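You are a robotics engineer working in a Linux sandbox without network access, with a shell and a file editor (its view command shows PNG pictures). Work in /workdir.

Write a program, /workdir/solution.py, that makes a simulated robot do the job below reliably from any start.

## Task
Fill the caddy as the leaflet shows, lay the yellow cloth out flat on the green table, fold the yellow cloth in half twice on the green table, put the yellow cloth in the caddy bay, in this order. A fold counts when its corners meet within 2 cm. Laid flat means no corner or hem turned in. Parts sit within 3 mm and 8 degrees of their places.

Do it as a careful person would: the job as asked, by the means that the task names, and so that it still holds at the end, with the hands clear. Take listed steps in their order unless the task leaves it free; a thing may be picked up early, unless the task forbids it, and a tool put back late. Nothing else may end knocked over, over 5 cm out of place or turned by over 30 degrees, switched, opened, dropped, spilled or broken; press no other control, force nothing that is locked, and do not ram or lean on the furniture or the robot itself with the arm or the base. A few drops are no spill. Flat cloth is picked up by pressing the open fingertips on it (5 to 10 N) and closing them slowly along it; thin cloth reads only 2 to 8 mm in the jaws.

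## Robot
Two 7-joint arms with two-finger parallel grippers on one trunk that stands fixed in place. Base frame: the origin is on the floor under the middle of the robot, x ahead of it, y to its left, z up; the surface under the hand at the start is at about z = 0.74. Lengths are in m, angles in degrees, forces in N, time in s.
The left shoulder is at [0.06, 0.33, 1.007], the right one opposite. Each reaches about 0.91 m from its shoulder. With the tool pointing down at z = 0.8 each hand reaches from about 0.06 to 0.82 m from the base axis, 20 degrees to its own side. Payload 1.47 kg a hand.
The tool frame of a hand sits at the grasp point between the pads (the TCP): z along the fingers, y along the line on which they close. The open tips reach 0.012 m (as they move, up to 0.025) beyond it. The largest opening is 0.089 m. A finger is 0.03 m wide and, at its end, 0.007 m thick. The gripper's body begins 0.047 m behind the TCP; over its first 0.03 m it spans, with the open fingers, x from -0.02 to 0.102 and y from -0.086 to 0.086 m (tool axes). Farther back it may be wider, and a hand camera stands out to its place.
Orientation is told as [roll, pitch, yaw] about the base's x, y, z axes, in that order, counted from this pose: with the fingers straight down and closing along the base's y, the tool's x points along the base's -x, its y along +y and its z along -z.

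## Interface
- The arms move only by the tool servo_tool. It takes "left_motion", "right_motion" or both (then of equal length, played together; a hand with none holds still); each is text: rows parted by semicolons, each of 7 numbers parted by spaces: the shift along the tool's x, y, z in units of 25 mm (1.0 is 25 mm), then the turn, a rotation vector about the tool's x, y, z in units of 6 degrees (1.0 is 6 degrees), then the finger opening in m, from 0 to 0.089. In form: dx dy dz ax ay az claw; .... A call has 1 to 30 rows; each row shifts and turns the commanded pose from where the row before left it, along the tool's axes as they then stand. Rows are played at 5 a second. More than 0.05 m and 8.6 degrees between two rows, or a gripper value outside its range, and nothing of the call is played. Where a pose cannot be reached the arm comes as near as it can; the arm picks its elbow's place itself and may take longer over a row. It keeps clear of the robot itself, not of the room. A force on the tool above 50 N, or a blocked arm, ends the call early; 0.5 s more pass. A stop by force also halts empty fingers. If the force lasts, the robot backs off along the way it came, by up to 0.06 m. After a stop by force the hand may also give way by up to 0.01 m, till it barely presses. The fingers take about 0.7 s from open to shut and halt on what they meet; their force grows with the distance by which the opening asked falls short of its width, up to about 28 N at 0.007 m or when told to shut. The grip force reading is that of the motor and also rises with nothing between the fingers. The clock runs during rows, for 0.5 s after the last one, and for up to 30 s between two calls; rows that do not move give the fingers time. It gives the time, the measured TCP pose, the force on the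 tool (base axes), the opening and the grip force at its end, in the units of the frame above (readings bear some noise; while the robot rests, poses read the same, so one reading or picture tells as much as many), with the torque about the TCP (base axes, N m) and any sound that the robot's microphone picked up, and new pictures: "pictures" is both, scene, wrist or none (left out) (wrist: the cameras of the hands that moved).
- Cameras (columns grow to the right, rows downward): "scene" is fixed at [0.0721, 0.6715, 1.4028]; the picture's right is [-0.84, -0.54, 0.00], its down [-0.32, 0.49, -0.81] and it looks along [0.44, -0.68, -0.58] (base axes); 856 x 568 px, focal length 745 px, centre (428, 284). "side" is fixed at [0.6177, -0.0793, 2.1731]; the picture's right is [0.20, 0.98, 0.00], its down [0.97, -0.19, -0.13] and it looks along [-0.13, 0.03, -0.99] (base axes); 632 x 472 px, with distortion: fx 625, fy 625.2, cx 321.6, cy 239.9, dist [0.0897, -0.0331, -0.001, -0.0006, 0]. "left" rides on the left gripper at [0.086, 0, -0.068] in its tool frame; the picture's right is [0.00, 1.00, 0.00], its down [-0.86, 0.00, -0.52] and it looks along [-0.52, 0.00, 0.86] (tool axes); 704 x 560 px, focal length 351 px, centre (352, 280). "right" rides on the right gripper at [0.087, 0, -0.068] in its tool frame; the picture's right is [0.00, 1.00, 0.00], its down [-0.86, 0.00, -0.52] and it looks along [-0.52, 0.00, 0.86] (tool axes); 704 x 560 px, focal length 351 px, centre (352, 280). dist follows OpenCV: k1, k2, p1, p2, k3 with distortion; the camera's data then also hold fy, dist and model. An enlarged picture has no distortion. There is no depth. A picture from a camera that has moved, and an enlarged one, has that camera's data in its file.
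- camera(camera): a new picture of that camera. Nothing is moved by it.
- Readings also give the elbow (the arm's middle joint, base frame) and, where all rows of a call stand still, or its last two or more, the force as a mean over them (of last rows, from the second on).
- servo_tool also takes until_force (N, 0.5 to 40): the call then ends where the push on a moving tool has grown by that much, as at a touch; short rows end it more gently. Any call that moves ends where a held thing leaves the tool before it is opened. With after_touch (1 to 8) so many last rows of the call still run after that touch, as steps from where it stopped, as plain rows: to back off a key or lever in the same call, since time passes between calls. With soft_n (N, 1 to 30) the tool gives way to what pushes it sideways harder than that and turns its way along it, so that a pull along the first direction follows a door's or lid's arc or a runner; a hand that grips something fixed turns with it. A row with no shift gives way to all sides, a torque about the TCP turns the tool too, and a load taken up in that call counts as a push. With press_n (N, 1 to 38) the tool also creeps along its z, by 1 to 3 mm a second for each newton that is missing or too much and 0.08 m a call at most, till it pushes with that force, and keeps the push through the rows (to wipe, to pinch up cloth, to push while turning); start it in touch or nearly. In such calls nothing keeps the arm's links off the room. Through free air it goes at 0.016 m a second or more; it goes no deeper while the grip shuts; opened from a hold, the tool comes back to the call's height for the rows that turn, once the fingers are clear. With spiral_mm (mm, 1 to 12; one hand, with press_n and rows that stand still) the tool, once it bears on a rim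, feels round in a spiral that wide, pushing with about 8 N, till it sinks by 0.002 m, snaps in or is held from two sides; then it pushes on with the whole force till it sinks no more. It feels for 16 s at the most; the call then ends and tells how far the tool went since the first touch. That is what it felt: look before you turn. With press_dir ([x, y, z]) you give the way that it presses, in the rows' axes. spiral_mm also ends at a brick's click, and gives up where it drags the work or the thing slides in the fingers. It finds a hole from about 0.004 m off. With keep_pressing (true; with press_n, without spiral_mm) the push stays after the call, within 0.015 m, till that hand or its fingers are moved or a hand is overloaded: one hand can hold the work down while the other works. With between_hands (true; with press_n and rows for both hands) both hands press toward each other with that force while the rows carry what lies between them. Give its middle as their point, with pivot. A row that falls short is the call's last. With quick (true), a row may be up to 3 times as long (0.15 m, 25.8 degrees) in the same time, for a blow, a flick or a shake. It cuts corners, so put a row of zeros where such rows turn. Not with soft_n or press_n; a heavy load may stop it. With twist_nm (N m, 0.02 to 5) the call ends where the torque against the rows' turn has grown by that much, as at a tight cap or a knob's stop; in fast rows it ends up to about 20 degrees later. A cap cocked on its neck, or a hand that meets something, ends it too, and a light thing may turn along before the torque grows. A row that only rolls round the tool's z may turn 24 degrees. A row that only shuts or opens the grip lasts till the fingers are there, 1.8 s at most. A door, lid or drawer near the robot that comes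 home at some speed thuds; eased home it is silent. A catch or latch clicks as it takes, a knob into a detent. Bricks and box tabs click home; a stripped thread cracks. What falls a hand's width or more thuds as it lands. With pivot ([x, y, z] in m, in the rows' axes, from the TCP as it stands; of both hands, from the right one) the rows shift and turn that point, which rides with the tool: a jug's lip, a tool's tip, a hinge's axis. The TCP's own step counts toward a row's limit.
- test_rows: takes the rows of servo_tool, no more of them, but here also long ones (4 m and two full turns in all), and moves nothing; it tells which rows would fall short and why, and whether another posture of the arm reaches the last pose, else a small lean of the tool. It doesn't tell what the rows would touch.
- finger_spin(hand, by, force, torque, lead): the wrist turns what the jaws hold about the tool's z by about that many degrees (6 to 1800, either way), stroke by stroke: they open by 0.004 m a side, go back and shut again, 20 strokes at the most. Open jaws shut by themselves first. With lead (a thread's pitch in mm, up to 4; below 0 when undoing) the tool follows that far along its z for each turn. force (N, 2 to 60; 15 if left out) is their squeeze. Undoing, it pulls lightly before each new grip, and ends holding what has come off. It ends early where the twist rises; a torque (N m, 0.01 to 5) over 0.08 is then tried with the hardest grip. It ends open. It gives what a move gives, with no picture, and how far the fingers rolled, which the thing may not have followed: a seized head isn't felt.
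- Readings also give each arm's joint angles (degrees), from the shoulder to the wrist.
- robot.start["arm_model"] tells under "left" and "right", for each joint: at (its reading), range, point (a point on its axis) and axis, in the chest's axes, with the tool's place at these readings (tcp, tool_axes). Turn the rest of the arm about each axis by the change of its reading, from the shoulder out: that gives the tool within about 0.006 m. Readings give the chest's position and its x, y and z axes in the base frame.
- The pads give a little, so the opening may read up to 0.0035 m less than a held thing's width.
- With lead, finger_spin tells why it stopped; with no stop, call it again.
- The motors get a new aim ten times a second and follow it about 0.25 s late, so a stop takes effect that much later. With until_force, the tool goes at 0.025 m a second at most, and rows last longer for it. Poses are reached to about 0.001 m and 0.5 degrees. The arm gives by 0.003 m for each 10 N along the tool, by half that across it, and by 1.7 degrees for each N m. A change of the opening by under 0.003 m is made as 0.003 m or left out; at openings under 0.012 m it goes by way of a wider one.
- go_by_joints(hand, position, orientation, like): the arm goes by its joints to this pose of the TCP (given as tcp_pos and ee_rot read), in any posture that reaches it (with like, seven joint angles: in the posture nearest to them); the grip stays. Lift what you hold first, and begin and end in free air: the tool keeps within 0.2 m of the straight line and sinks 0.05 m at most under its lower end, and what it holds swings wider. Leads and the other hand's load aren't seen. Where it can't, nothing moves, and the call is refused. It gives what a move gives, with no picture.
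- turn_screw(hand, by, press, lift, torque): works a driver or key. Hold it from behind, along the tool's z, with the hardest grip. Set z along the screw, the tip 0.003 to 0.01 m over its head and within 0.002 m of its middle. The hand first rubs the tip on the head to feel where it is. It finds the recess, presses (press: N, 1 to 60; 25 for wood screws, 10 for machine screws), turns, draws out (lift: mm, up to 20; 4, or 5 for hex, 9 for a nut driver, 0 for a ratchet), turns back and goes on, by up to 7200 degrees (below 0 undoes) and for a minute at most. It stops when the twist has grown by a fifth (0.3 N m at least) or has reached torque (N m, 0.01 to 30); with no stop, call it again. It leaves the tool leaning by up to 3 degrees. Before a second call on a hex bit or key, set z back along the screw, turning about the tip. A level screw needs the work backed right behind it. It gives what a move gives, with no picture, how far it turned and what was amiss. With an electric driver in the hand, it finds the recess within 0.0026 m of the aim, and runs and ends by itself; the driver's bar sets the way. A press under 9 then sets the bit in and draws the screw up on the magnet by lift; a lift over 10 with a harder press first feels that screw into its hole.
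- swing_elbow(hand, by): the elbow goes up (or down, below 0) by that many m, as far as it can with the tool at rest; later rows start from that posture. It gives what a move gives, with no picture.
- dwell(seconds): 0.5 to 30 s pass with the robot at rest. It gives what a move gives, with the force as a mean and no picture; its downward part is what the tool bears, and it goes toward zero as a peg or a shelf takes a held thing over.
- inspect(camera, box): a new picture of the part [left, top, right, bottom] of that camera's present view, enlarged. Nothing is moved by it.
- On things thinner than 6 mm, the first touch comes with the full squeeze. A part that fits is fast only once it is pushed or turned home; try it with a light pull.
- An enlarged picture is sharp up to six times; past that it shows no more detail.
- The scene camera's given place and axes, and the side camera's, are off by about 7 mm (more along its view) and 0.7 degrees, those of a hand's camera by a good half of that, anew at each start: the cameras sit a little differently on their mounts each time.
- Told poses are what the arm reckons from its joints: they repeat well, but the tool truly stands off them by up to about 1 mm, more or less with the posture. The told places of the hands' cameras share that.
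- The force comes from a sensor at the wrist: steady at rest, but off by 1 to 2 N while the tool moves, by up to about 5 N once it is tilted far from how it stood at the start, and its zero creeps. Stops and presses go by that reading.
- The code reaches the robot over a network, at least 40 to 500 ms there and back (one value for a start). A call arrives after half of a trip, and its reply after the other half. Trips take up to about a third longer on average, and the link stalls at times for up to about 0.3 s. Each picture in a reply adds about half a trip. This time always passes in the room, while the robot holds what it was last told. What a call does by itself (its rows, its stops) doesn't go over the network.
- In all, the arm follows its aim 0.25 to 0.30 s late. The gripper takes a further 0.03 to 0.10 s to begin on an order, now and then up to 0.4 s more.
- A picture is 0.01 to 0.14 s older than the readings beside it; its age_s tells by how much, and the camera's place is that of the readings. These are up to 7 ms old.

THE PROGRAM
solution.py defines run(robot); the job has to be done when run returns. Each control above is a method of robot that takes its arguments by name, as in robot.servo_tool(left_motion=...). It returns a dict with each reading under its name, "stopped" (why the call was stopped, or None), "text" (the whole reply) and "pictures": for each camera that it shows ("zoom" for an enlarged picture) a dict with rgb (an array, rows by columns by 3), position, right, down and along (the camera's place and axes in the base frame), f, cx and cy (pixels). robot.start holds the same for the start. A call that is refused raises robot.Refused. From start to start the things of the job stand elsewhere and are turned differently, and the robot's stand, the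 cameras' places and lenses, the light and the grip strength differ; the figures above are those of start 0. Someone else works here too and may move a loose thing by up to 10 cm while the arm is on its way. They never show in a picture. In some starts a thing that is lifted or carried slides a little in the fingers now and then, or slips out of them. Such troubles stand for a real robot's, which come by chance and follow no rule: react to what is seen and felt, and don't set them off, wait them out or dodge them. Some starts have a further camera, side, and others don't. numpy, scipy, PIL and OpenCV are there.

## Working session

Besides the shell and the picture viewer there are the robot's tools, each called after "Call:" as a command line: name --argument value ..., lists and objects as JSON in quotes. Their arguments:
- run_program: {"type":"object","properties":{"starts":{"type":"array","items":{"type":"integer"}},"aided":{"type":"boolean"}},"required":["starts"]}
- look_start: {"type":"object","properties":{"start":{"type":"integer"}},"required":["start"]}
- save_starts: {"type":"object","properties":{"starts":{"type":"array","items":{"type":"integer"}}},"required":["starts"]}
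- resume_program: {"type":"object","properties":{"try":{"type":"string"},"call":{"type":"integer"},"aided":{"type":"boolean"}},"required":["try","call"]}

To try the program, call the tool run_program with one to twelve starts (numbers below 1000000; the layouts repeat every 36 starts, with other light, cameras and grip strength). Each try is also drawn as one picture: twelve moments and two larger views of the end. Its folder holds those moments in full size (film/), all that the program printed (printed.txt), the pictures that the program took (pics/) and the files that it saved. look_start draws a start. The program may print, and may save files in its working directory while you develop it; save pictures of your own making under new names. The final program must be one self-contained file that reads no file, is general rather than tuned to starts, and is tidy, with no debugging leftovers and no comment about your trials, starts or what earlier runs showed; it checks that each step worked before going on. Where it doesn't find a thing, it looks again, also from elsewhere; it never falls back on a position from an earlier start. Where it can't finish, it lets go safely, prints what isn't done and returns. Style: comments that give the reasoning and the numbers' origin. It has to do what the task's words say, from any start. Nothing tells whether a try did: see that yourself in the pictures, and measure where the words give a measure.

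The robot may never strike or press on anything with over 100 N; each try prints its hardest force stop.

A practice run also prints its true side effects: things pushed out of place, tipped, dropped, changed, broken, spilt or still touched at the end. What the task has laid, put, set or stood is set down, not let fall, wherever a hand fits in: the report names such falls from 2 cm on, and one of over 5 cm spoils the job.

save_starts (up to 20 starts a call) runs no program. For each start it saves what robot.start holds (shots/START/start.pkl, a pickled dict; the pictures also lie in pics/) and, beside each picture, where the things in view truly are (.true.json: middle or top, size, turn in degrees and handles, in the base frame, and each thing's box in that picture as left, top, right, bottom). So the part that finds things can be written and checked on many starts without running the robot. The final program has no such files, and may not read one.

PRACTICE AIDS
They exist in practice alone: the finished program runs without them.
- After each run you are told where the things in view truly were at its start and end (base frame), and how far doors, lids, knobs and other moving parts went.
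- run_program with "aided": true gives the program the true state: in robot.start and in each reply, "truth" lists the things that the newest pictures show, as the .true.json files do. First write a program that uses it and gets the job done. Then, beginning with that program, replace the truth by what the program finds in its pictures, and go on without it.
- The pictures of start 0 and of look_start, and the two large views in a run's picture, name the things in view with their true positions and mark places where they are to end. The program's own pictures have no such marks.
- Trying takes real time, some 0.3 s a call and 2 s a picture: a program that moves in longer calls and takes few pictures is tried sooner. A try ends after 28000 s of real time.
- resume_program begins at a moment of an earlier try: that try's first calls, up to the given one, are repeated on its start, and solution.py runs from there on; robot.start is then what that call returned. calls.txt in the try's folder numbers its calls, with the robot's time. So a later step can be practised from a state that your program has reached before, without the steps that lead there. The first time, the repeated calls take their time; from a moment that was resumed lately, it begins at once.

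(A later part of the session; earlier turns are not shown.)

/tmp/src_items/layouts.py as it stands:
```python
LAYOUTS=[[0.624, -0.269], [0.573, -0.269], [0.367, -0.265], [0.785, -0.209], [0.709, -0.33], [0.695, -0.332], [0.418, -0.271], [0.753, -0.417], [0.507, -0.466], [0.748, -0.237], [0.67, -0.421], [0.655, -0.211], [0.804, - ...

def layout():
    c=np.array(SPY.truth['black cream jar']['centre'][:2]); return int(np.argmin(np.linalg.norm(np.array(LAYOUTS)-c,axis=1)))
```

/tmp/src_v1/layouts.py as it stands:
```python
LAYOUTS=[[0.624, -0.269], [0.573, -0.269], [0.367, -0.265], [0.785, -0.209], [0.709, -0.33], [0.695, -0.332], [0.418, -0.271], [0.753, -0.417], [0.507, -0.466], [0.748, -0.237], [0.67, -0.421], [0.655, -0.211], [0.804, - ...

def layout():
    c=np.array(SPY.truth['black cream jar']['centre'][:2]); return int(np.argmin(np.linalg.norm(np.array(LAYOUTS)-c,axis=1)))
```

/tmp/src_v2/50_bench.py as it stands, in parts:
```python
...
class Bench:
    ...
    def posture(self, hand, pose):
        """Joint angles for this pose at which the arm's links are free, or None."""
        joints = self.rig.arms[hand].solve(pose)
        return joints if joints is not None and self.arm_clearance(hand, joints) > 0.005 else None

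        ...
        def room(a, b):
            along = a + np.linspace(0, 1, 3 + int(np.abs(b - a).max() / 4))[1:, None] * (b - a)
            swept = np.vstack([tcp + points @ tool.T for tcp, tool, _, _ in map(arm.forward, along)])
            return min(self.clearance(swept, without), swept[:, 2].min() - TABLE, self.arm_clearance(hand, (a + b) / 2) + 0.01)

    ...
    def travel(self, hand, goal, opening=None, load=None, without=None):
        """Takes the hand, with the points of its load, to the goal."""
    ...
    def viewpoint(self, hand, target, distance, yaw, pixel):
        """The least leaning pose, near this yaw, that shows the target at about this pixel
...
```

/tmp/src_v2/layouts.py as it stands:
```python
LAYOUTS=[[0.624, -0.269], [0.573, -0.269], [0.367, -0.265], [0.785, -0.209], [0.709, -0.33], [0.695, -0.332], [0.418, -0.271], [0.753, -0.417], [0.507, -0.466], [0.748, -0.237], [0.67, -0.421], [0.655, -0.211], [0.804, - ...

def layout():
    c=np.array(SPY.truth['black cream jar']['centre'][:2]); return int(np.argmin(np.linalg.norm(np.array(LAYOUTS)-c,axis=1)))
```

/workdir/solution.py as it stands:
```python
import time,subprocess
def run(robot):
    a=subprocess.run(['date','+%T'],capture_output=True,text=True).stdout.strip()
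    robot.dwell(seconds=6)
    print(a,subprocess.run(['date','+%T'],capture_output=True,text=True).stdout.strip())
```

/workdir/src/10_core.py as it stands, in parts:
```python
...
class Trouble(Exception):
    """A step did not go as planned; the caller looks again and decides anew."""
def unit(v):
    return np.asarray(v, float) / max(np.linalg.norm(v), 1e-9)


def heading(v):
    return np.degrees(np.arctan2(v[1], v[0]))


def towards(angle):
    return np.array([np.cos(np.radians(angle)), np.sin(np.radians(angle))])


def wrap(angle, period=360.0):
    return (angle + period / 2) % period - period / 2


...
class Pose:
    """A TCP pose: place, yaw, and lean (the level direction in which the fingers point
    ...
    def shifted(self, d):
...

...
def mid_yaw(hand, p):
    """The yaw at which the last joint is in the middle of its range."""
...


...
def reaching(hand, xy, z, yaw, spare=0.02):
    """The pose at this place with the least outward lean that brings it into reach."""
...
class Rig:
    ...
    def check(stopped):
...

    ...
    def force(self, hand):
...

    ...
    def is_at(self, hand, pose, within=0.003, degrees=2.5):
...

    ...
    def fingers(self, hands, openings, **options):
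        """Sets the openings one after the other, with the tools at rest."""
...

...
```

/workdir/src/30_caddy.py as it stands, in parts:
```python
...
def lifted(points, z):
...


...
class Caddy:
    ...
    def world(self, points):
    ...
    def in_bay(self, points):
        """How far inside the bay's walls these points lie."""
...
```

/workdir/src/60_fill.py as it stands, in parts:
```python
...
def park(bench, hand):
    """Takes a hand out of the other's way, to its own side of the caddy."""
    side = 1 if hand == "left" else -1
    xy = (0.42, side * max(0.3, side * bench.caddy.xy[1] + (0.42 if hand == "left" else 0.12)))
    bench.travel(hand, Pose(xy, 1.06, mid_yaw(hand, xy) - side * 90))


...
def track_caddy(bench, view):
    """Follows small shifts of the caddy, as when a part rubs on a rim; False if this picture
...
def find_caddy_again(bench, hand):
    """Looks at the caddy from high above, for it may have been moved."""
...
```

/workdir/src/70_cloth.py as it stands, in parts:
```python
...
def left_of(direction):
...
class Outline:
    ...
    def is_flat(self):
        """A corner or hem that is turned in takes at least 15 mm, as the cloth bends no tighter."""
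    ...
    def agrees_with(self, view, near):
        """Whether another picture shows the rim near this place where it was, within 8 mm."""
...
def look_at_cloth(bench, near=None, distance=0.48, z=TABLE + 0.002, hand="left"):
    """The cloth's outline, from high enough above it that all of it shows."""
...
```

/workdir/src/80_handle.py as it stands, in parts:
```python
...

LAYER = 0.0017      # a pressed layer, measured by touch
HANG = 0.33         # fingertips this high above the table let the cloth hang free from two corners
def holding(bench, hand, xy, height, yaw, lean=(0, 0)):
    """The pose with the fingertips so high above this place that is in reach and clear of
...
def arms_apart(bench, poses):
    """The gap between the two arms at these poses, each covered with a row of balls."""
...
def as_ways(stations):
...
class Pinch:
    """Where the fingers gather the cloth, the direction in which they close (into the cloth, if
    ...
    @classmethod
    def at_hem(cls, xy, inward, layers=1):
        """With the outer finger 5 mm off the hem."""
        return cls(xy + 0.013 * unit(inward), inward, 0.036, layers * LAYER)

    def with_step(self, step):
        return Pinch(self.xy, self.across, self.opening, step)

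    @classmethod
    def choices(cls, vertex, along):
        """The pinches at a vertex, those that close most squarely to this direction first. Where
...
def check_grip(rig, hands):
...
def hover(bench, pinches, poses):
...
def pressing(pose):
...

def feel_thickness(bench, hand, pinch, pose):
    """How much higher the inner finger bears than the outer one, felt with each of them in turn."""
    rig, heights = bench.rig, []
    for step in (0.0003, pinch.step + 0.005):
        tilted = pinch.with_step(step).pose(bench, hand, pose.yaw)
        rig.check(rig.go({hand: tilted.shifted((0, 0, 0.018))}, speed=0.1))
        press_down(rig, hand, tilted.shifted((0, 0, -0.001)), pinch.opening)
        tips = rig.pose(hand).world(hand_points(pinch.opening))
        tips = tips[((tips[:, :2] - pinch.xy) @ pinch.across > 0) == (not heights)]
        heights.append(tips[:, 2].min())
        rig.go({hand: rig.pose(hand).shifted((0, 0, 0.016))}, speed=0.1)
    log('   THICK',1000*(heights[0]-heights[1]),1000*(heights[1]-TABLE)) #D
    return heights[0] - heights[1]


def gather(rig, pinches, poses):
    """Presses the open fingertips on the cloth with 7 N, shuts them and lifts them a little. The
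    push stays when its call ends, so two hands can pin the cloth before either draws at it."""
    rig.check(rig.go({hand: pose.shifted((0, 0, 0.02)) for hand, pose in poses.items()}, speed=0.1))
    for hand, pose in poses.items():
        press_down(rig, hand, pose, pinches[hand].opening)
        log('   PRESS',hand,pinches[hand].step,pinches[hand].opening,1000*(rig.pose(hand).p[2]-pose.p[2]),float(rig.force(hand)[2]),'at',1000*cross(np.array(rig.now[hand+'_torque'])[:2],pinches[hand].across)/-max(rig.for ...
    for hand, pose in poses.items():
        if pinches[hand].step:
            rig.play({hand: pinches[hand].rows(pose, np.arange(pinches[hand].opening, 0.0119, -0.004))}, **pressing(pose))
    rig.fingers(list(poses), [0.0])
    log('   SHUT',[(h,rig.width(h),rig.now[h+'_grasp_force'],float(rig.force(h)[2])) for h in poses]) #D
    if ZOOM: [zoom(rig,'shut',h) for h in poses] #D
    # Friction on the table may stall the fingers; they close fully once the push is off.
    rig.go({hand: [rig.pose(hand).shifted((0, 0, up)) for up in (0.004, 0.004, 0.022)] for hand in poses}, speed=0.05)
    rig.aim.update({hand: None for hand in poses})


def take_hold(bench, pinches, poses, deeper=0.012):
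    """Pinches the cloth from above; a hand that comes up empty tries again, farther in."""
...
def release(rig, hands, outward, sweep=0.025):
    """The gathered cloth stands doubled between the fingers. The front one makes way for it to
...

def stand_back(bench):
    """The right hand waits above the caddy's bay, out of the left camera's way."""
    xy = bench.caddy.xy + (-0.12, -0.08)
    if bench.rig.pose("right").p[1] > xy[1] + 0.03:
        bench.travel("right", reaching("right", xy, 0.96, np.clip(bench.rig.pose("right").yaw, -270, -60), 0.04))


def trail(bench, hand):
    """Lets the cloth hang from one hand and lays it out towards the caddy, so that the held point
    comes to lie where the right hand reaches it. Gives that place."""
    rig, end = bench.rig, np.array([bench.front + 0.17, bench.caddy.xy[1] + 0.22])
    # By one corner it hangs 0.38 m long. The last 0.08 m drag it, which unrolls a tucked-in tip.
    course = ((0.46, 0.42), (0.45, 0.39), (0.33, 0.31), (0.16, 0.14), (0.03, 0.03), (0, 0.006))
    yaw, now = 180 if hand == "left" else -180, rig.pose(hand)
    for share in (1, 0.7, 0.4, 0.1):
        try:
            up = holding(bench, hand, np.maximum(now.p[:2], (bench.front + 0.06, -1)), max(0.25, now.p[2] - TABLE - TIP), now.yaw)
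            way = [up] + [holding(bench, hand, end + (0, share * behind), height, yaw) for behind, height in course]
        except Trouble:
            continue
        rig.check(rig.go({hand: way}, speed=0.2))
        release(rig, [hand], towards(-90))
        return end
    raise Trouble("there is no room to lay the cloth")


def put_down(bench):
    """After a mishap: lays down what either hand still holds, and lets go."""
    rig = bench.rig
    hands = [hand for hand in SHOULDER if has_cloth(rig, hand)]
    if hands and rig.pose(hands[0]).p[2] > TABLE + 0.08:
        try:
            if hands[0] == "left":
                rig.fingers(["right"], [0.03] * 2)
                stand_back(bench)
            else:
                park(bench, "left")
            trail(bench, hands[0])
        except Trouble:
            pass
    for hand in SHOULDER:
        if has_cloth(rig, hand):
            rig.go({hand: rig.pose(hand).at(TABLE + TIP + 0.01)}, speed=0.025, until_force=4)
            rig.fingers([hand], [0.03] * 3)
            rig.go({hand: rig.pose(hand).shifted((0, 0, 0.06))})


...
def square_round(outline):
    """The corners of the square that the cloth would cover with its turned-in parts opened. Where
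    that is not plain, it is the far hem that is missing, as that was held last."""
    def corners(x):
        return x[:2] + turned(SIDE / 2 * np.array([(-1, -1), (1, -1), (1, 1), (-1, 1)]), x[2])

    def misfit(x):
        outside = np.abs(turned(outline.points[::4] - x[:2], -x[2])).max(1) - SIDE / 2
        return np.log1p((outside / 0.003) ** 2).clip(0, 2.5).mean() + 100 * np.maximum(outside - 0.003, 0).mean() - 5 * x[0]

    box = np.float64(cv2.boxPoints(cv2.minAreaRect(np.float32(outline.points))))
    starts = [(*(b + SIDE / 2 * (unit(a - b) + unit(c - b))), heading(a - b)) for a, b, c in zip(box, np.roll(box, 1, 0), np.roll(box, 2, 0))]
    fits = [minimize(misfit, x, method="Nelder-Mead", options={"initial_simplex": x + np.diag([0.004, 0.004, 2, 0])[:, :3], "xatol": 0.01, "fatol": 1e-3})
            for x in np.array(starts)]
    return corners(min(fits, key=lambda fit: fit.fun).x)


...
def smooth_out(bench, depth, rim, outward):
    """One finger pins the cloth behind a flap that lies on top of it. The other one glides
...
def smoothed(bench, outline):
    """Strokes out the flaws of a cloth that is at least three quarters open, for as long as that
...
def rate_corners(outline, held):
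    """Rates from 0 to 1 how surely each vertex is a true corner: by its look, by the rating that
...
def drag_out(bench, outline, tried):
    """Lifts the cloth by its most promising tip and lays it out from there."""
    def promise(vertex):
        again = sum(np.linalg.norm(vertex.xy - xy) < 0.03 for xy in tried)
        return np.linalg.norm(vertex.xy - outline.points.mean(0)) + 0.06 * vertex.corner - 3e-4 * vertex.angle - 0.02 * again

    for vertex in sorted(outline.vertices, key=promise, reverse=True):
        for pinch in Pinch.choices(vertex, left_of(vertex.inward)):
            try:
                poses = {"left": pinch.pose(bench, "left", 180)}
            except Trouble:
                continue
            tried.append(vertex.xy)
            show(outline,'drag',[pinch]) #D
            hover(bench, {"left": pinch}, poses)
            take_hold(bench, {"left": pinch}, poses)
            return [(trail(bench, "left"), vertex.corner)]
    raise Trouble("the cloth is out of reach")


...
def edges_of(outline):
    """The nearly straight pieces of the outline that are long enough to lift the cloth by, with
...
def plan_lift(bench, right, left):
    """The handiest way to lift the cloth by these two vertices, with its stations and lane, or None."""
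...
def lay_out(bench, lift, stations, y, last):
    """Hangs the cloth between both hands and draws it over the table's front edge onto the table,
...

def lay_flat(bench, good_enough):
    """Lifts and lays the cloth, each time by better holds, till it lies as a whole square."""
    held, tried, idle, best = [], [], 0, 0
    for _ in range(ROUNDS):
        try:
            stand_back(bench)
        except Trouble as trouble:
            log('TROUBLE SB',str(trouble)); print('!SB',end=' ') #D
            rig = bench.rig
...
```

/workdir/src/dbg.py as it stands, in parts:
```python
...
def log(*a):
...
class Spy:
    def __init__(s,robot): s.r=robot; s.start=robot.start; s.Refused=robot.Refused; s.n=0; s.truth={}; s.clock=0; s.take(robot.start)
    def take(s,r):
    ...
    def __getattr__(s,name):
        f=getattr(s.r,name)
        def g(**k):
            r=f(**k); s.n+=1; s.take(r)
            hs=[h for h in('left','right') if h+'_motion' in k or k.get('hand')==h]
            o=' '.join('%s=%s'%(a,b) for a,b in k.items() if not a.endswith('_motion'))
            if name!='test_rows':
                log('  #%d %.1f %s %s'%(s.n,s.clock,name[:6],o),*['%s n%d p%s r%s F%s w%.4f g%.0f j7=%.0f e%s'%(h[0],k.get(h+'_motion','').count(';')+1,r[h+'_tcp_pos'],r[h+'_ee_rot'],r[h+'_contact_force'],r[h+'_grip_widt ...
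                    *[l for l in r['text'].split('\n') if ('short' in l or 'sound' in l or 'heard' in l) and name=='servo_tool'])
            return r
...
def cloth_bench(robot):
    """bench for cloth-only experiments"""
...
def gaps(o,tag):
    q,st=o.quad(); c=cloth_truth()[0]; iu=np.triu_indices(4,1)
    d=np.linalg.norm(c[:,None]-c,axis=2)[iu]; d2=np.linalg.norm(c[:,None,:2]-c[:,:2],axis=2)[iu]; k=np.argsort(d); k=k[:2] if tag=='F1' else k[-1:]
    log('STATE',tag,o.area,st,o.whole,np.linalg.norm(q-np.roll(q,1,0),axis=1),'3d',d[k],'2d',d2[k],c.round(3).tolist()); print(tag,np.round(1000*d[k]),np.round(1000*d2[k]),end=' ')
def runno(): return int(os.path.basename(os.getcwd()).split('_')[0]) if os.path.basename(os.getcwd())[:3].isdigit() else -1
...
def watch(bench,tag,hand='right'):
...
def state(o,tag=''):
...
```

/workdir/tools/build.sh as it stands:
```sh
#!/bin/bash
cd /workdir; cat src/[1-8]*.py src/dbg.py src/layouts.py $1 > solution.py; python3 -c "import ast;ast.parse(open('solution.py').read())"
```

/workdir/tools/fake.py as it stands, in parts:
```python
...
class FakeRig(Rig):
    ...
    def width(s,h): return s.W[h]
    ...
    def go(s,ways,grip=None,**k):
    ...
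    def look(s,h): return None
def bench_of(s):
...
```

View /tmp/a.jpg

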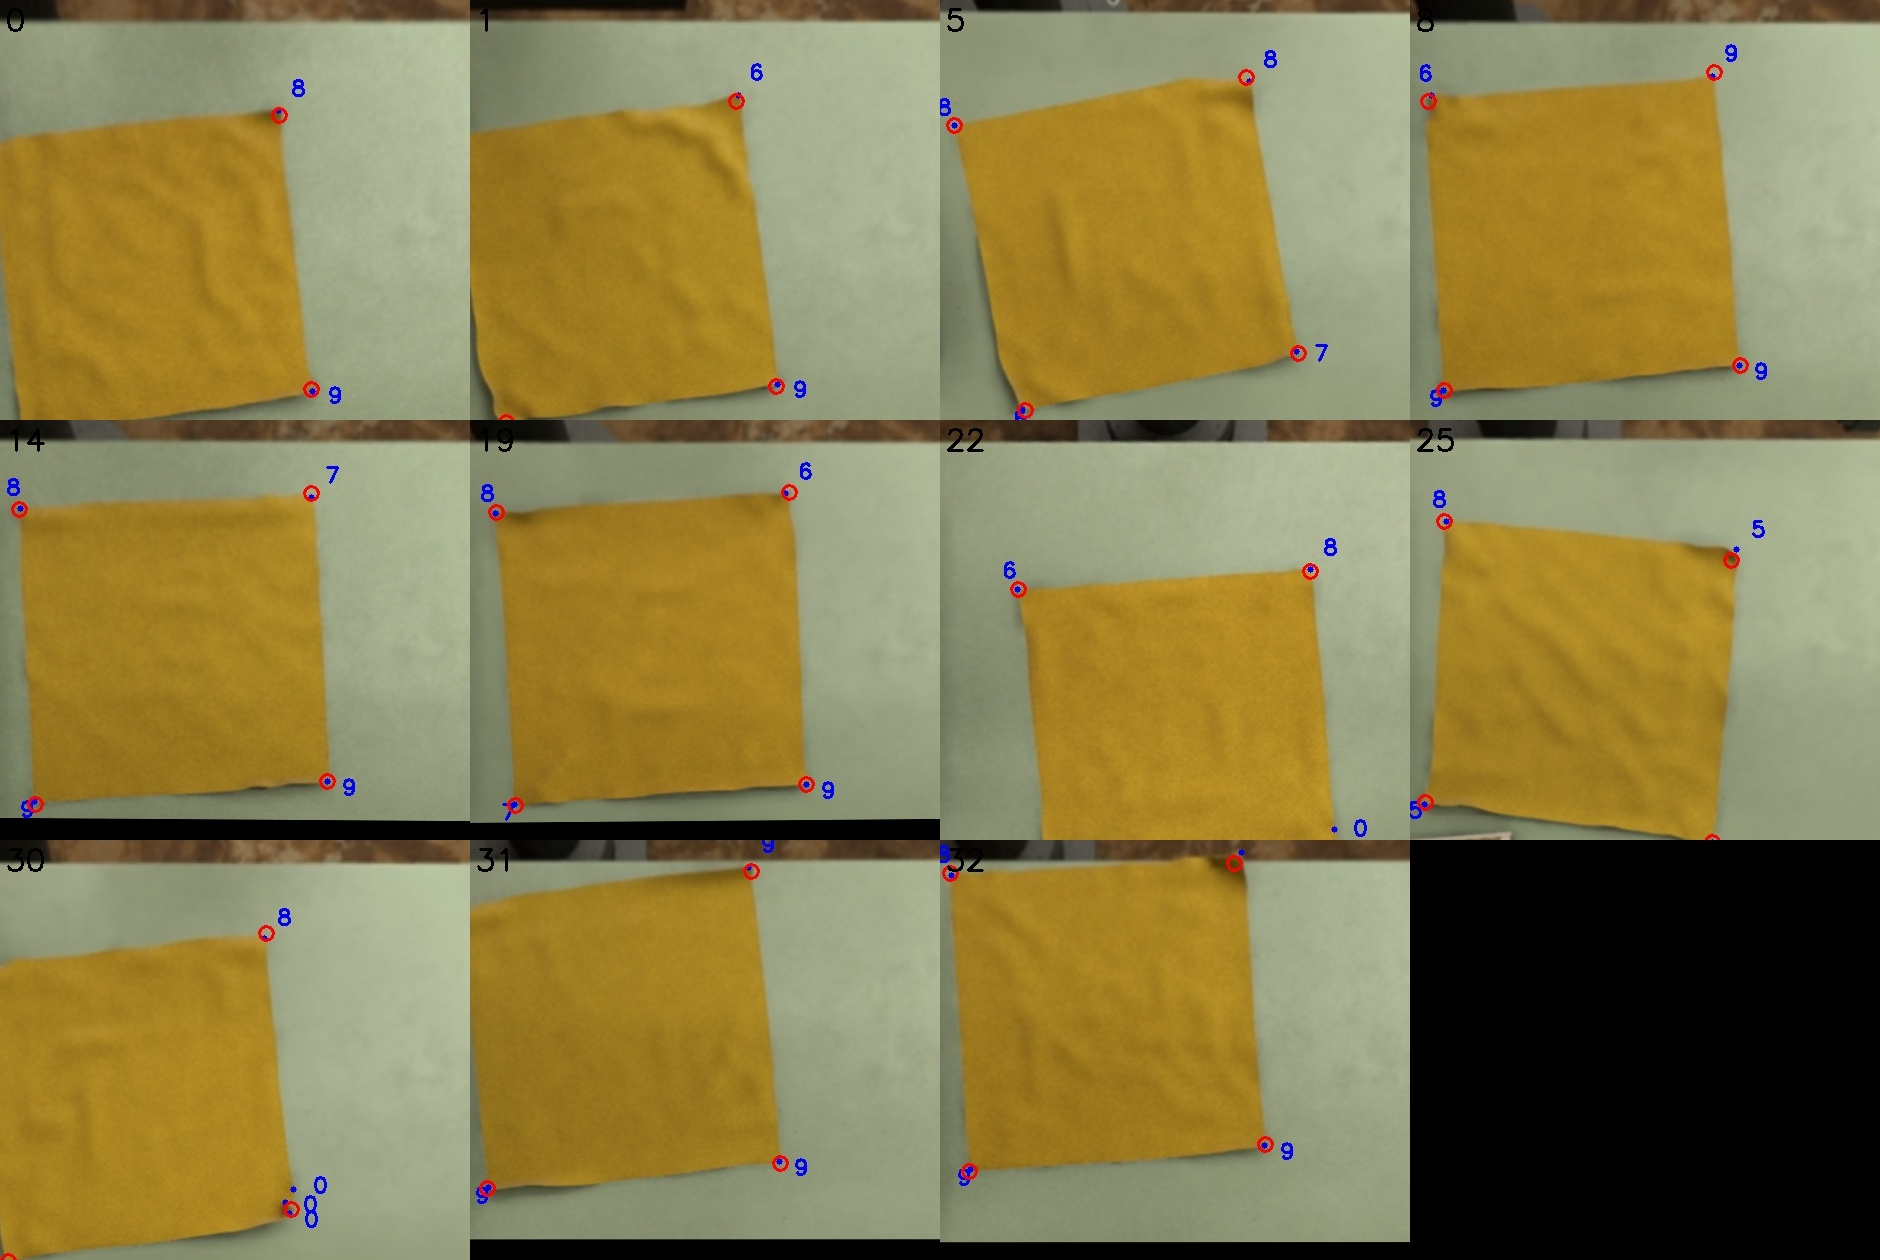

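```bash
cd /workdir; cp -r src /tmp/src_v3; python3 - <<'E'
s=open('src/80_handle.py').read()
# feel_thickness goes
a=s.index('def feel_thickness'); b=s.index('def gather'); s=s[:a]+s[b:]
s=s.replace('''    def at_hem(cls, xy, inward, layers=1):
        """With the outer finger 5 mm off the hem."""
        return cls(xy + 0.013 * unit(inward), inward, 0.036, layers * LAYER)

    def with_step(self, step):
        return Pinch(self.xy, self.across, self.opening, step)
''','''    def at_hem(cls, xy, inward, opening=0.036, step=0.0015):
        """With the outer finger 5 mm off the hem."""
        return cls(xy + (opening / 2 - 0.005) * unit(inward), inward, opening, step)
''')
s=s.replace("LAYER = 0.0017      # a pressed layer, measured by touch","LAYER = 0.0013      # a pressed layer, measured by touch")
a=s.index('def stand_back'); b=s.index('def trail')
s=s[:a]+'''def stand_back(bench):
    """The right hand waits above the caddy's bay, out of the left camera's way."""
    xy, now = bench.caddy.xy + (-0.12, -0.08), bench.rig.pose("right")
    pose = reaching("right", xy, 0.96, np.clip(now.yaw, -270, -60), 0.04)
    if not bench.rig.is_at("right", pose, 0.01):
        bench.travel("right", pose, 0.055)


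def check_caddy(bench):
    """From where it waits, the right hand sees whether the caddy has been moved."""
    stand_back(bench)
    if not track_caddy(bench, bench.rig.look("right")):
        park(bench, "left")
        find_caddy_again(bench, "right")
        stand_back(bench)


'''+s[b:]
a=s.index('def lay_flat')
s=s[:a]+'''def ironed(bench, outline):
    """Corners that were pinched keep a curl, which would tuck them in when the cloth is folded."""
    corners = outline.quad()[0]
    for corner in corners:
        outward = unit(corner - corners.mean(0))
        try:
            smooth_out(bench, 0.012, corner - 0.012 * outward, outward)
        except Trouble as trouble:
            log('TROUBLE iron',str(trouble)) #D
            continue
    outline = look_at_cloth(bench)
    state(outline,'i') #D
    return outline


def lay_flat(bench, good_enough, folded_at=None):
    """Lifts and lays the cloth, each time by better holds, till it lies as a whole square. If it
    lies folded, its top layer alone is taken first, at the places where its corners meet."""
    held, tried, idle, best = [], [], 0, 0
    for _ in range(ROUNDS):
        try:
            check_caddy(bench)
            outline = look_at_cloth(bench)
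            state(outline) #D
            outline = smoothed(bench, outline)
            if outline.is_flat() and good_enough(outline):
                outline = ironed(bench, outline)
                if outline.is_flat() and good_enough(outline):
                    show(outline,'flat') #D
                    return outline
            rate_corners(outline, held)
            for vertex in outline.vertices if folded_at else ():
                vertex.clean, vertex.corner = 0, float(any(np.linalg.norm(vertex.xy - xy) < 0.04 for xy in folded_at))
            # Some ways of lying double come back after every lift; a drag by one tip gets out of them.
            idle = 0 if outline.area > best + 0.003 else idle + 1
            best, folded_at = max(best, outline.area), None
            edges = edges_of(outline)[:6] if outline.area > 0.026 and (idle < 3 or outline.area > 0.07) else []
            # With the later vertex in the right hand the cloth lands on its other face, which
            # brings up what is tucked under, within reach of the strokes.
            holds = [(worth + 0.4 * (right is b and outline.area > 0.065), right, left) for worth, a, b in edges for right, left in ((a, b), (b, a))]
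            plan = next(filter(None, (plan_lift(bench, *hold[1:]) for hold in sorted(holds, key=lambda hold: -hold[0]))), None)
            log('   EDGES',[('%.2f'%w,a.xy.round(2).tolist(),b.xy.round(2).tolist(),'*'*bool(plan and {a,b}==set(plan[0].ends.values()))) for w,a,b in edges]) #D
            if plan:
                show(outline,'lift',plan[0].pinches.values()) #D
                held = lay_out(bench, *plan)
            else:
                held, best = drag_out(bench, outline, tried), 0
        except Trouble as trouble:
            log('TROUBLE',str(trouble)); print('!',str(trouble)[:24],end=' ') #D
            put_down(bench)
    raise Trouble("it did not come to lie flat")
'''
s=s.replace('''    for vertex in sorted(outline.vertices, key=promise, reverse=True):
        for pinch in Pinch.choices(vertex, left_of(vertex.inward)):
            try:
                poses = {"left": pinch.pose(bench, "left", 180)}
''','''    for vertex in sorted(outline.vertices, key=promise, reverse=True):
        for pinch in Pinch.choices(vertex, left_of(vertex.inward)):
            if vertex.xy[1] < bench.caddy.xy[1] + 0.14:
                park(bench, "right")
            try:
                poses = {"left": pinch.pose(bench, "left", 180)}
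''')
s=s.replace('''            rig.fingers([hand], [0.03] * 3)
            rig.go({hand: rig.pose(hand).shifted((0, 0, 0.06))})
''','''        if rig.asked[hand] == 0 or rig.pose(hand).p[2] < TABLE + 0.05:
            rig.fingers([hand], [0.035] * 3)
            rig.go({hand: rig.pose(hand).shifted((0, 0, 0.06))})
''')
open('src/80_handle.py','w').write(s)
s=open('src/60_fill.py').read()
s=s.replace('''    bench.travel(hand, Pose(xy, 1.06, mid_yaw(hand, xy) - side * 90))
''','''    pose = Pose(xy, 1.06, mid_yaw(hand, xy) - side * 90)
    if not bench.rig.is_at(hand, pose, 0.01):
        bench.travel(hand, pose)
''')
open('src/60_fill.py','w').write(s)
E
cat > src/85_fold.py <<'E'


# ---------------------------------------------------------------- folding it and putting it away

def corners_from(outline, direction):
    """The outline's four corners, anticlockwise; the first two end the side that faces this way."""
    corners = outline.quad()[0]
    return np.roll(corners, -np.argmax((corners + np.roll(corners, -1, 0)) @ direction), 0)


def hand_for(bench, places):
    """The left hand if it reaches these places upright (0.69 m), or as well as the right one.
    The other hand makes room."""
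    far = {hand: np.linalg.norm(np.array(places) - shoulder[:2], axis=1).max() for hand, shoulder in SHOULDER.items()}
    hand, other = ("left", "right") if far["left"] < max(0.69, far["right"]) else ("right", "left")
    park(bench, other)
    return hand


class Carry:
    """Takes hold of cloth that lies neatly, carries the held part along a way that is planned
    beforehand, and lets go with a stroke in this direction."""

    def __init__(self, bench, pinches, poses, way, direction, sweep, least=0.0):
        self.pinches, self.poses, self.way, self.direction, self.sweep, self.least = pinches, poses, way, direction, sweep, least
        if len(pinches) == 2 and min(arms_apart(bench, poses) for poses in [poses] + way) < 0.01:
            raise Trouble("the arms would meet")

    def make(self, bench, outline):
        rig, hand = bench.rig, min(self.pinches)
        show(outline,'carry',self.pinches.values()) #D
        hover(bench, self.pinches, self.poses)
        if not outline.agrees_with(rig.look(hand), self.pinches[hand].xy):
            raise Trouble("the cloth is not where it was")
        take_hold(bench, self.pinches, self.poses, 0.002)
        if len(self.pinches)==1: print('w%.1f'%(1000*rig.width(hand)),end=' ') #D
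        if rig.width(hand) < self.least:
            raise Trouble("the lower layer was not caught")
        for part in (self.way[:2], self.way[2:]):
            rig.check(rig.go(as_ways(part), speed=0.1, settle=1))
            check_grip(rig, self.pinches)
            if hand=='left' and len(self.pinches)==1: watch(bench,'held',hand) #D
        release(rig, list(self.pinches), self.direction, self.sweep)


def first_fold(bench, outline):
    """Both hands take the cloth up along its middle line, so that the halves hang side by side
    with their corners together, and lay it down with that line leading."""
    near_left, near_right, far_right, far_left = corners_from(outline, towards(180))
    right, left = (near_right + far_right) / 2, (near_left + far_left) / 2
    along = unit(left - right)
    direction = left_of(along)
    pinches = {"right": Pinch(right + 0.02 * along, direction, 0.036), "left": Pinch(left - 0.02 * along, direction, 0.036)}
    poses = {"right": pinches["right"].pose(bench, "right", -90), "left": pinches["left"].pose(bench, "left", 270)}
    # A half hangs 0.13 m below the fingertips. The last 0.08 m drag it, which unrolls a corner
    # that came down the wrong way. The strip is to end abreast of the caddy's bay.
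    end = np.array([bench.front + 0.085, max((left[1] + right[1]) / 2, bench.caddy.xy[1] + 0.335)])
    course = ((0.21, 0.15), (0.195, 0.125), (0.12, 0.06), (0.07, 0.022), (0, 0.006))
    half, turn = np.linalg.norm(pinches["left"].xy - pinches["right"].xy) / 2, wrap(90 - heading(along))
    way = [{hand: holding(bench, hand, pinches[hand].xy, 0.14, pose.yaw, pose.lean) for hand, pose in poses.items()}]
    way += [{hand: holding(bench, hand, end + (back, side * half), height, poses[hand].yaw + turn)
             for hand, side in (("right", -1), ("left", 1))} for back, height in course]
    return Carry(bench, pinches, poses, way, towards(180), 0.025)


def can_fold(bench, outline):
    try:
        return bool(first_fold(bench, outline))
    except Trouble:
        return False


def second_fold(bench, outline):
    """Two hands don't fit side by side on the strip, but it is stiff enough to be turned over
    by one end, held a little towards its open side. That leaves the new fold facing the caddy."""
    a, b, c, d = corners_from(outline, towards(-90))
    pinch, direction = Pinch.at_hem(a + 0.57 * (b - a), left_of(b - a), *F2), left_of(unit(c - d))
    pose = pinch.pose(bench, "left", 180)
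    # The fingers hold it as far from its end as the inner one stood, less the last closing.
    held = pinch.opening - 0.005
    first, last = a + 0.57 * (b - a) + held * pinch.across, d + 0.57 * (c - d) - (held - 0.002) * direction
    turn, radius = wrap(heading(direction) - heading(pinch.across)), SIDE / 2 - held
    # The arch stays inside the half circle that the free cloth allows, so the lower half is not drawn.
    way = [{"left": holding(bench, "left", first + t * (last - first), max(height * radius, 0.009), pose.yaw + t * turn)}
           for t, height in ((0.15, 0.56), (0.5, 0.78), (0.8, 0.52), (0.97, 0.16), (1, 0))]
    return Carry(bench, {"left": pinch}, {"left": pose}, way, direction, held + 0.009, LEAST)


def into_bay(bench, outline):
    """Takes the folded cloth by its closed edge, which holds all four layers, and draws it low
    over the caddy's wall into the bay, so that it trails flat behind the hand."""
    caddy = bench.caddy
    a, b = corners_from(outline, towards(-90))[:2]
    pinch = Pinch.at_hem((a + b) / 2, left_of(unit(b - a)), 0.036, 0.0042)
    # The hand ends 0.075 m short of the far wall, which leaves room for its last stroke.
    course = [(caddy.world(BAY_MIDDLE + (0, y)), height) for y, height in ((0.17, 0.07), (0.09, 0.07), (0.02, 0.055), (-0.03, 0.028), (-0.041, 0.016))]
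    hand = hand_for(bench, [pinch.xy, course[-1][0]])
    pose = pinch.pose(bench, hand, 180 if hand == "left" else -180)
    yaw = pose.yaw + wrap(caddy.angle - pose.yaw, 180)
    way = [holding(bench, hand, pinch.xy, 0.045, pose.yaw)] + [holding(bench, hand, xy, height, yaw) for xy, height in course]
    return Carry(bench, {hand: pinch}, {hand: pose}, [{hand: pose} for pose in way], towards(caddy.angle - 90), 0.015)


class OpenCorner:
    """A corner of the folded cloth at which its own corners should meet, with the directions
    from it along the two sides. Layers look all alike, so they are told by touch."""

    def __init__(self, bench, outline, side):
        far = corners_from(outline, towards(0))
        self.xy, near, other = far[[0, 3, 1] if side < 0 else [1, 2, 0]]
        self.back, self.aside = unit(near - self.xy), unit(other - self.xy)
        self.bench, self.hand = bench, hand_for(bench, [self.xy])

    def touch(self, back, aside):
        """Presses the shut fingertips (14 by 30 mm) on this place; gives their height."""
        bench, hand = self.bench, self.hand
        probe = Pinch(self.xy + back * self.back + aside * self.aside, self.back, 0.0)
        pose = probe.pose(bench, hand, 270 if hand == "left" else -90)
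        above = pose.shifted((0, 0, 0.022))
        if bench.rig.is_at(hand, above, 0.1):
            bench.rig.check(bench.rig.go({hand: [bench.rig.pose(hand).at(above.p[2] + 0.012), above.shifted((0, 0, 0.012)), above]}, grip=0.0, speed=0.12))
        else:
            bench.travel(hand, above.shifted((0, 0, 0.012)), 0.0)
        press_down(bench.rig, hand, pose, 0.0)
        log('   TOUCH',back,aside,1000*(bench.rig.pose(hand).p[2]-pose.p[2]),float(bench.rig.force(hand)[2]),pose.lean,cloth_truth()[0].round(3).tolist()) #D
        return bench.rig.pose(hand).p[2]

    def lift(self):
        self.bench.rig.go({self.hand: self.bench.rig.pose(self.hand).shifted((0, 0, 0.035))}, speed=0.12)

    def is_full(self):
        """Whether its last 14 mm each way are as thick as the cloth is farther in."""
        lack = self.touch(0.05, 0.07) - self.touch(0.007, -0.001)
        self.lift()
        print('t%.1f'%(1000*lack),end=' ') #D
        return lack < 0.6 * LAYER

    def draw_top_layer(self, by):
        """A fingertip that slides over the cloth takes its top layer along."""
        self.touch(0.025, 0.05)
        rig, pose = self.bench.rig, self.bench.rig.pose(self.hand)
        rig.go({self.hand: pose.shifted(lifted(-by * self.aside, 0))}, speed=0.015, **{**pressing(pose), "press_n": 4})
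        self.lift()


def look_at_fold(bench, near, length, distance):
    """The outline of the folded cloth, which must be a rectangle of this length and half the
    cloth's width. Layers that lie 20 mm apart would make it 10 mm wider."""
    hand = hand_for(bench, [near - (0.05, 0)])
    floor = BAY_FLOOR if bench.caddy.in_bay(near) > 0 else TABLE
    outline = look_at_cloth(bench, near, distance, floor + 0.005, hand)
    corners = corners_from(outline, towards(0))
    excess = np.linalg.norm(corners - np.roll(corners, -1, 0), axis=1) - (length, SIDE / 2, length, SIDE / 2)
    gaps(outline,'F1' if length>0.2 else 'F2' if floor==TABLE else 'BAY'); show(outline,'fold' if floor==TABLE else 'bay') #D
    outline.neat = outline.whole and outline.quad()[1] < 0.014 and np.abs(excess).max() < 0.012
    return outline
E
cat > exp4.py <<'E'

ROUNDS=12; LEAST=0
def need(ok,why):
    if not ok: raise Trouble(why)
def retruth(bench,hand,tag):
    bench.rig.look(hand); c=cloth_truth()[0]; iu=np.triu_indices(4,1); d=np.linalg.norm(c[:,None]-c,axis=2)[iu]; log('  C',tag,c.round(3).tolist()); print(tag,np.round(1000*d.max()),end=' ')
def run(robot):
    global SPY,VAR,F2
    SPY=robot=Spy(robot); SPY.limit=830; VAR=layout(); folded_at=None
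    try:
        bench=cloth_bench(robot)
        for attempt in range(6):
            F2=[(0.05,0.0023),(0.036,0.002),(0.05,0.0017),(0.043,0.0021)][(VAR+attempt)%4]
            try:
                o=lay_flat(bench,lambda o:can_fold(bench,o),folded_at); folded_at=None
                plan=first_fold(bench,o); plan.make(bench,o); near=np.mean([p.p[:2] for p in plan.way[-1].values()],0)+(0.05,0)
                o=look_at_fold(bench,near,SIDE,0.4); need(o.neat,'untidy1'); folded_at=list(corners_from(o,towards(0))[:2])
                ok=[OpenCorner(bench,o,s).is_full() for s in(1,-1)]
                o=look_at_fold(bench,near,SIDE,0.4)
                print('P%.0f/%.1f'%(1000*F2[0],1000*F2[1]),end=' ')
                park(bench,'right'); second_fold(bench,o).make(bench,o); folded_at=None; near=near+(0,0.073)
                o=look_at_fold(bench,near,SIDE/2,0.3); need(o.neat,'untidy2'); k=OpenCorner(bench,o,1); folded_at=[k.xy]; k.is_full()
                check_caddy(bench)
                into_bay(bench,o).make(bench,o); folded_at=None; near=bench.caddy.world(BAY_MIDDLE)
                o=look_at_fold(bench,near,SIDE/2,0.34); need(o.neat,'untidy3'); k=OpenCorner(bench,o,1); folded_at=[k.xy]; k.is_full()
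                for _ in range(2):
                    k.draw_top_layer(0.009); retruth(bench,k.hand,'D'); k.is_full()
                o=look_at_fold(bench,near,SIDE/2,0.34)
                if SPY.clock>600: break
            except Trouble as t: print('TROUBLE',t,end=' '); log('TROUBLE',str(t)); put_down(bench)
            print('|',end=' ')
    except TimeoutError: print('time')
E
python3 - <<'E'
s=open('/workdir/src/dbg.py').read()
s=s.replace("s.clock=0; s.take","s.clock=0; s.limit=1e9; s.take").replace("        def g(**k):\n","        def g(**k):\n            if s.clock>s.limit: raise TimeoutError()\n")
s=s.replace("print(tag,np.round(1000*d[k]),np.round(1000*d2[k]),end=' ')","print(tag,'/'.join('%.0f'%(1000*x) for x in d[k]),'(%.0f)'%(1000*d2[k].max()),end=' ')")
open('/workdir/src/dbg.py','w').write(s)
E
tools/build.sh exp4.py; python3 tools/names.py
cat > /tmp/t.py <<'E'
exec(open('/workdir/tools/fake.py').read())
F2=(0.05,0.0023); LEAST=0
class O:
    def __init__(s,c): s.c=np.array(c)
    def quad(s): return s.c,0
def rect(x0,x1,y0,y1): return O([(x0,y0),(x1,y0),(x1,y1),(x0,y1)])
def show(*a): pass
def cloth_truth(): return np.zeros((4,3)),0
def press_down(rig,hand,pose,o): rig.P[hand]=pose; assert b.posture(hand,pose) is not None; LE.append(round(np.linalg.norm(pose.lean)))
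FakeRig.force=lambda s,h:np.zeros(3)
seen=set()
for s in range(36):
    b=bench_of(s); b.stowed=set(PARTS); b.spots={}; f=b.front; y=b.caddy.xy[1]; LE=[]
    key=tuple(b.caddy.xy.round(2))
    if key in seen: continue
    seen.add(key); out=[]
    def lean(c): 
        ok=all(b.posture(h,p) is not None for w in c.way for h,p in w.items())
        return '%s%d%s'%(min(c.pinches)[0],max(np.linalg.norm(p.lean) for w in c.way for p in w.values()),'' if ok else '!')
    try:
        park(b,'right'); stand_back(b)
        out.append(lean(first_fold(b,rect(f+.03,f+.325,y+.18,y+.475))))
        o=rect(f+.065,f+.21,y+.188,y+.482)
        for sd in(1,-1): k=OpenCorner(b,o,sd); k.is_full(); out.append(k.hand[0])
        out.append(lean(second_fold(b,o)))
        o=rect(f+.065,f+.21,y+.335,y+.482); out.append(lean(into_bay(b,o)))
        m=b.caddy.world(BAY_MIDDLE); o=rect(m[0]-.07,m[0]+.078,m[1]-.07,m[1]+.078)
        h=hand_for(b,[m-(0.05,0)]); v=b.viewpoint(h,lifted(m,TABLE),0.34,mid_yaw(h, SHOULDER[h] + (1, 0, 0)),(352,185)); out.append(h[0]+'%d'%np.linalg.norm(v.lean))
        k=OpenCorner(b,o,1); k.is_full(); k.draw_top_layer(0.01); out.append(k.hand[0])
    except Trouble as t: out.append(str(t))
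    print(s,key,out,max(LE+[0]))
E
python3 /tmp/t.py 2>&1 | sed 's/t0.0 //g; s/np.float64//g'
```

```text
undefined []
0 ((0.48), (-0.06)) ['l3', 'l', 'l', 'l0', 'l0', 'l0', 'the cloth is out of reach'] 0
1 ((0.43), (0.09)) ['l20', 'l', 'l', 'l0', 'l0', 'l0', 'the cloth is out of reach'] 0
2 ((0.53), (-0.01)) ['l20', 'l', 'l', 'l0', 'l0', 'l0', 'the cloth is out of reach'] 0
3 ((0.53), (0.04)) ['l28', 'l', 'l', 'l0', 'l0', 'l0', 'the cloth is out of reach'] 0
5 ((0.58), (-0.06)) ['l20', 'l', 'l', 'l0', 'l0', 'l0', 'the cloth is out of reach'] 0
6 ((0.53), (-0.06)) ['l12', 'l', 'l', 'l0', 'l0', 'l0', 'the cloth is out of reach'] 0
8 ((0.53), (-0.11)) ['l4', 'l', 'l', 'l0', 'l0', 'l0', 'the cloth is out of reach'] 0
16 ((0.43), (-0.01)) ['l4', 'l', 'l', 'l0', 'l0', 'l0', 'the cloth is out of reach'] 0
18 ((0.58), (-0.11)) ['l11', 'l', 'l', 'l0', 'l0', 'l0', 'the cloth is out of reach'] 0
20 ((0.53), (-0.16)) ['l0', 'l', 'l', 'l0', 'l0', 'l0', 'the cloth is out of reach'] 0
21 ((0.48), (-0.16)) ['l0', 'l', 'l', 'l0', 'l0', 'l0', 'the cloth is out of reach'] 0
22 ((0.63), (-0.31)) ['l3', 'l', 'r', 'l0', 'r0', 'r0', 'the cloth is out of reach'] 0
25 ((0.58), (-0.16)) ['l7', 'l', 'l', 'l0', 'r0', 'l5', 'the cloth is out of reach'] 0
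28 ((0.48), (-0.01)) ['l12', 'l', 'l', 'l0', 'l0', 'l0', 'the cloth is out of reach'] 0
29 ((0.53), (-0.21)) ['l0', 'l', 'l', 'l0', 'r0', 'l5', 'the cloth is out of reach'] 0
31 ((0.63), (-0.06)) ['l27', 'l', 'l', 'l0', 'l0', 'l0', 'the cloth is out of reach'] 0
32 ((0.63), (-0.01)) ['l36', 'l', 'l', 'l0', 'l0', 'l0', 'the cloth is out of reach'] 0
34 ((0.58), (-0.01)) ['l28', 'l', 'l', 'l0', 'l0', 'l0', 'the cloth is out of reach'] 0
```

```bash
cd /workdir; python3 - <<'E'
s=open('src/85_fold.py').read()
s=s.replace("aside * self.aside, self.back, 0.0)","aside * self.aside, self.aside, 0.0)")
s=s.replace('''probe.pose(bench, hand, 270 if hand == "left" else -90)''','''probe.pose(bench, hand, self.yaw)''')
s=s.replace('''        self.bench, self.hand = bench, hand_for(bench, [self.xy])
''','''        self.bench, self.hand = bench, hand_for(bench, [self.xy])
        # In the bay the fingertips can't overhang the cloth as far, and the camera has to point
        # away from the tall parts.
        room = bench.caddy.in_bay(self.xy)
        self.overhang = 0.016 if room < -0.03 else min(room - 0.009, 0.016)
        self.yaw = mid_yaw(self.hand, self.xy) if room < -0.03 else 0
''')
s=s.replace("lack = self.touch(0.05, 0.07) - self.touch(0.007, -0.001)","lack = self.touch(0.06, 0.06) - self.touch(0.015 - self.overhang, 0.007)")
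s=s.replace("self.touch(0.025, 0.05)","self.touch(0.03, 0.04)")
open('src/85_fold.py','w').write(s)
E
python3 /tmp/t.py 2>&1 | sed 's/t0.0 //g; s/np.float64//g'; tools/build.sh exp4.py; python3 tools/names.py
```

```text
0 ((0.48), (-0.06)) ['l3', 'l', 'l', 'l0', 'l0', 'l0', 'l'] 0
1 ((0.43), (0.09)) ['l20', 'l', 'l', 'l0', 'l0', 'l0', 'l'] 0
2 ((0.53), (-0.01)) ['l20', 'l', 'l', 'l0', 'l0', 'l0', 'l'] 0
3 ((0.53), (0.04)) ['l28', 'l', 'l', 'l0', 'l0', 'l0', 'l'] 0
5 ((0.58), (-0.06)) ['l20', 'l', 'l', 'l0', 'l0', 'l0', 'l'] 0
6 ((0.53), (-0.06)) ['l12', 'l', 'l', 'l0', 'l0', 'l0', 'l'] 0
8 ((0.53), (-0.11)) ['l4', 'l', 'l', 'l0', 'l0', 'l0', 'l'] 0
16 ((0.43), (-0.01)) ['l4', 'l', 'l', 'l0', 'l0', 'l0', 'l'] 0
18 ((0.58), (-0.11)) ['l11', 'l', 'l', 'l0', 'l0', 'l0', 'l'] 0
20 ((0.53), (-0.16)) ['l0', 'l', 'l', 'l0', 'l0', 'l0', 'l'] 0
21 ((0.48), (-0.16)) ['l0', 'l', 'l', 'l0', 'l0', 'l0', 'l'] 0
22 ((0.63), (-0.31)) ['l3', 'l', 'r', 'l0', 'r0', 'r0', 'the cloth is out of reach'] 0
25 ((0.58), (-0.16)) ['l7', 'l', 'l', 'l0', 'r0', 'l5', 'l'] 0
28 ((0.48), (-0.01)) ['l12', 'l', 'l', 'l0', 'l0', 'l0', 'l'] 0
29 ((0.53), (-0.21)) ['l0', 'l', 'l', 'l0', 'r0', 'l5', 'l'] 0
31 ((0.63), (-0.06)) ['l27', 'l', 'l', 'l0', 'l0', 'l0', 'l'] 0
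32 ((0.63), (-0.01)) ['l36', 'l', 'l', 'l0', 'l0', 'l0', 'l'] 0
34 ((0.58), (-0.01)) ['l28', 'l', 'l', 'l0', 'l0', 'l0', 'l'] 0
undefined []
```

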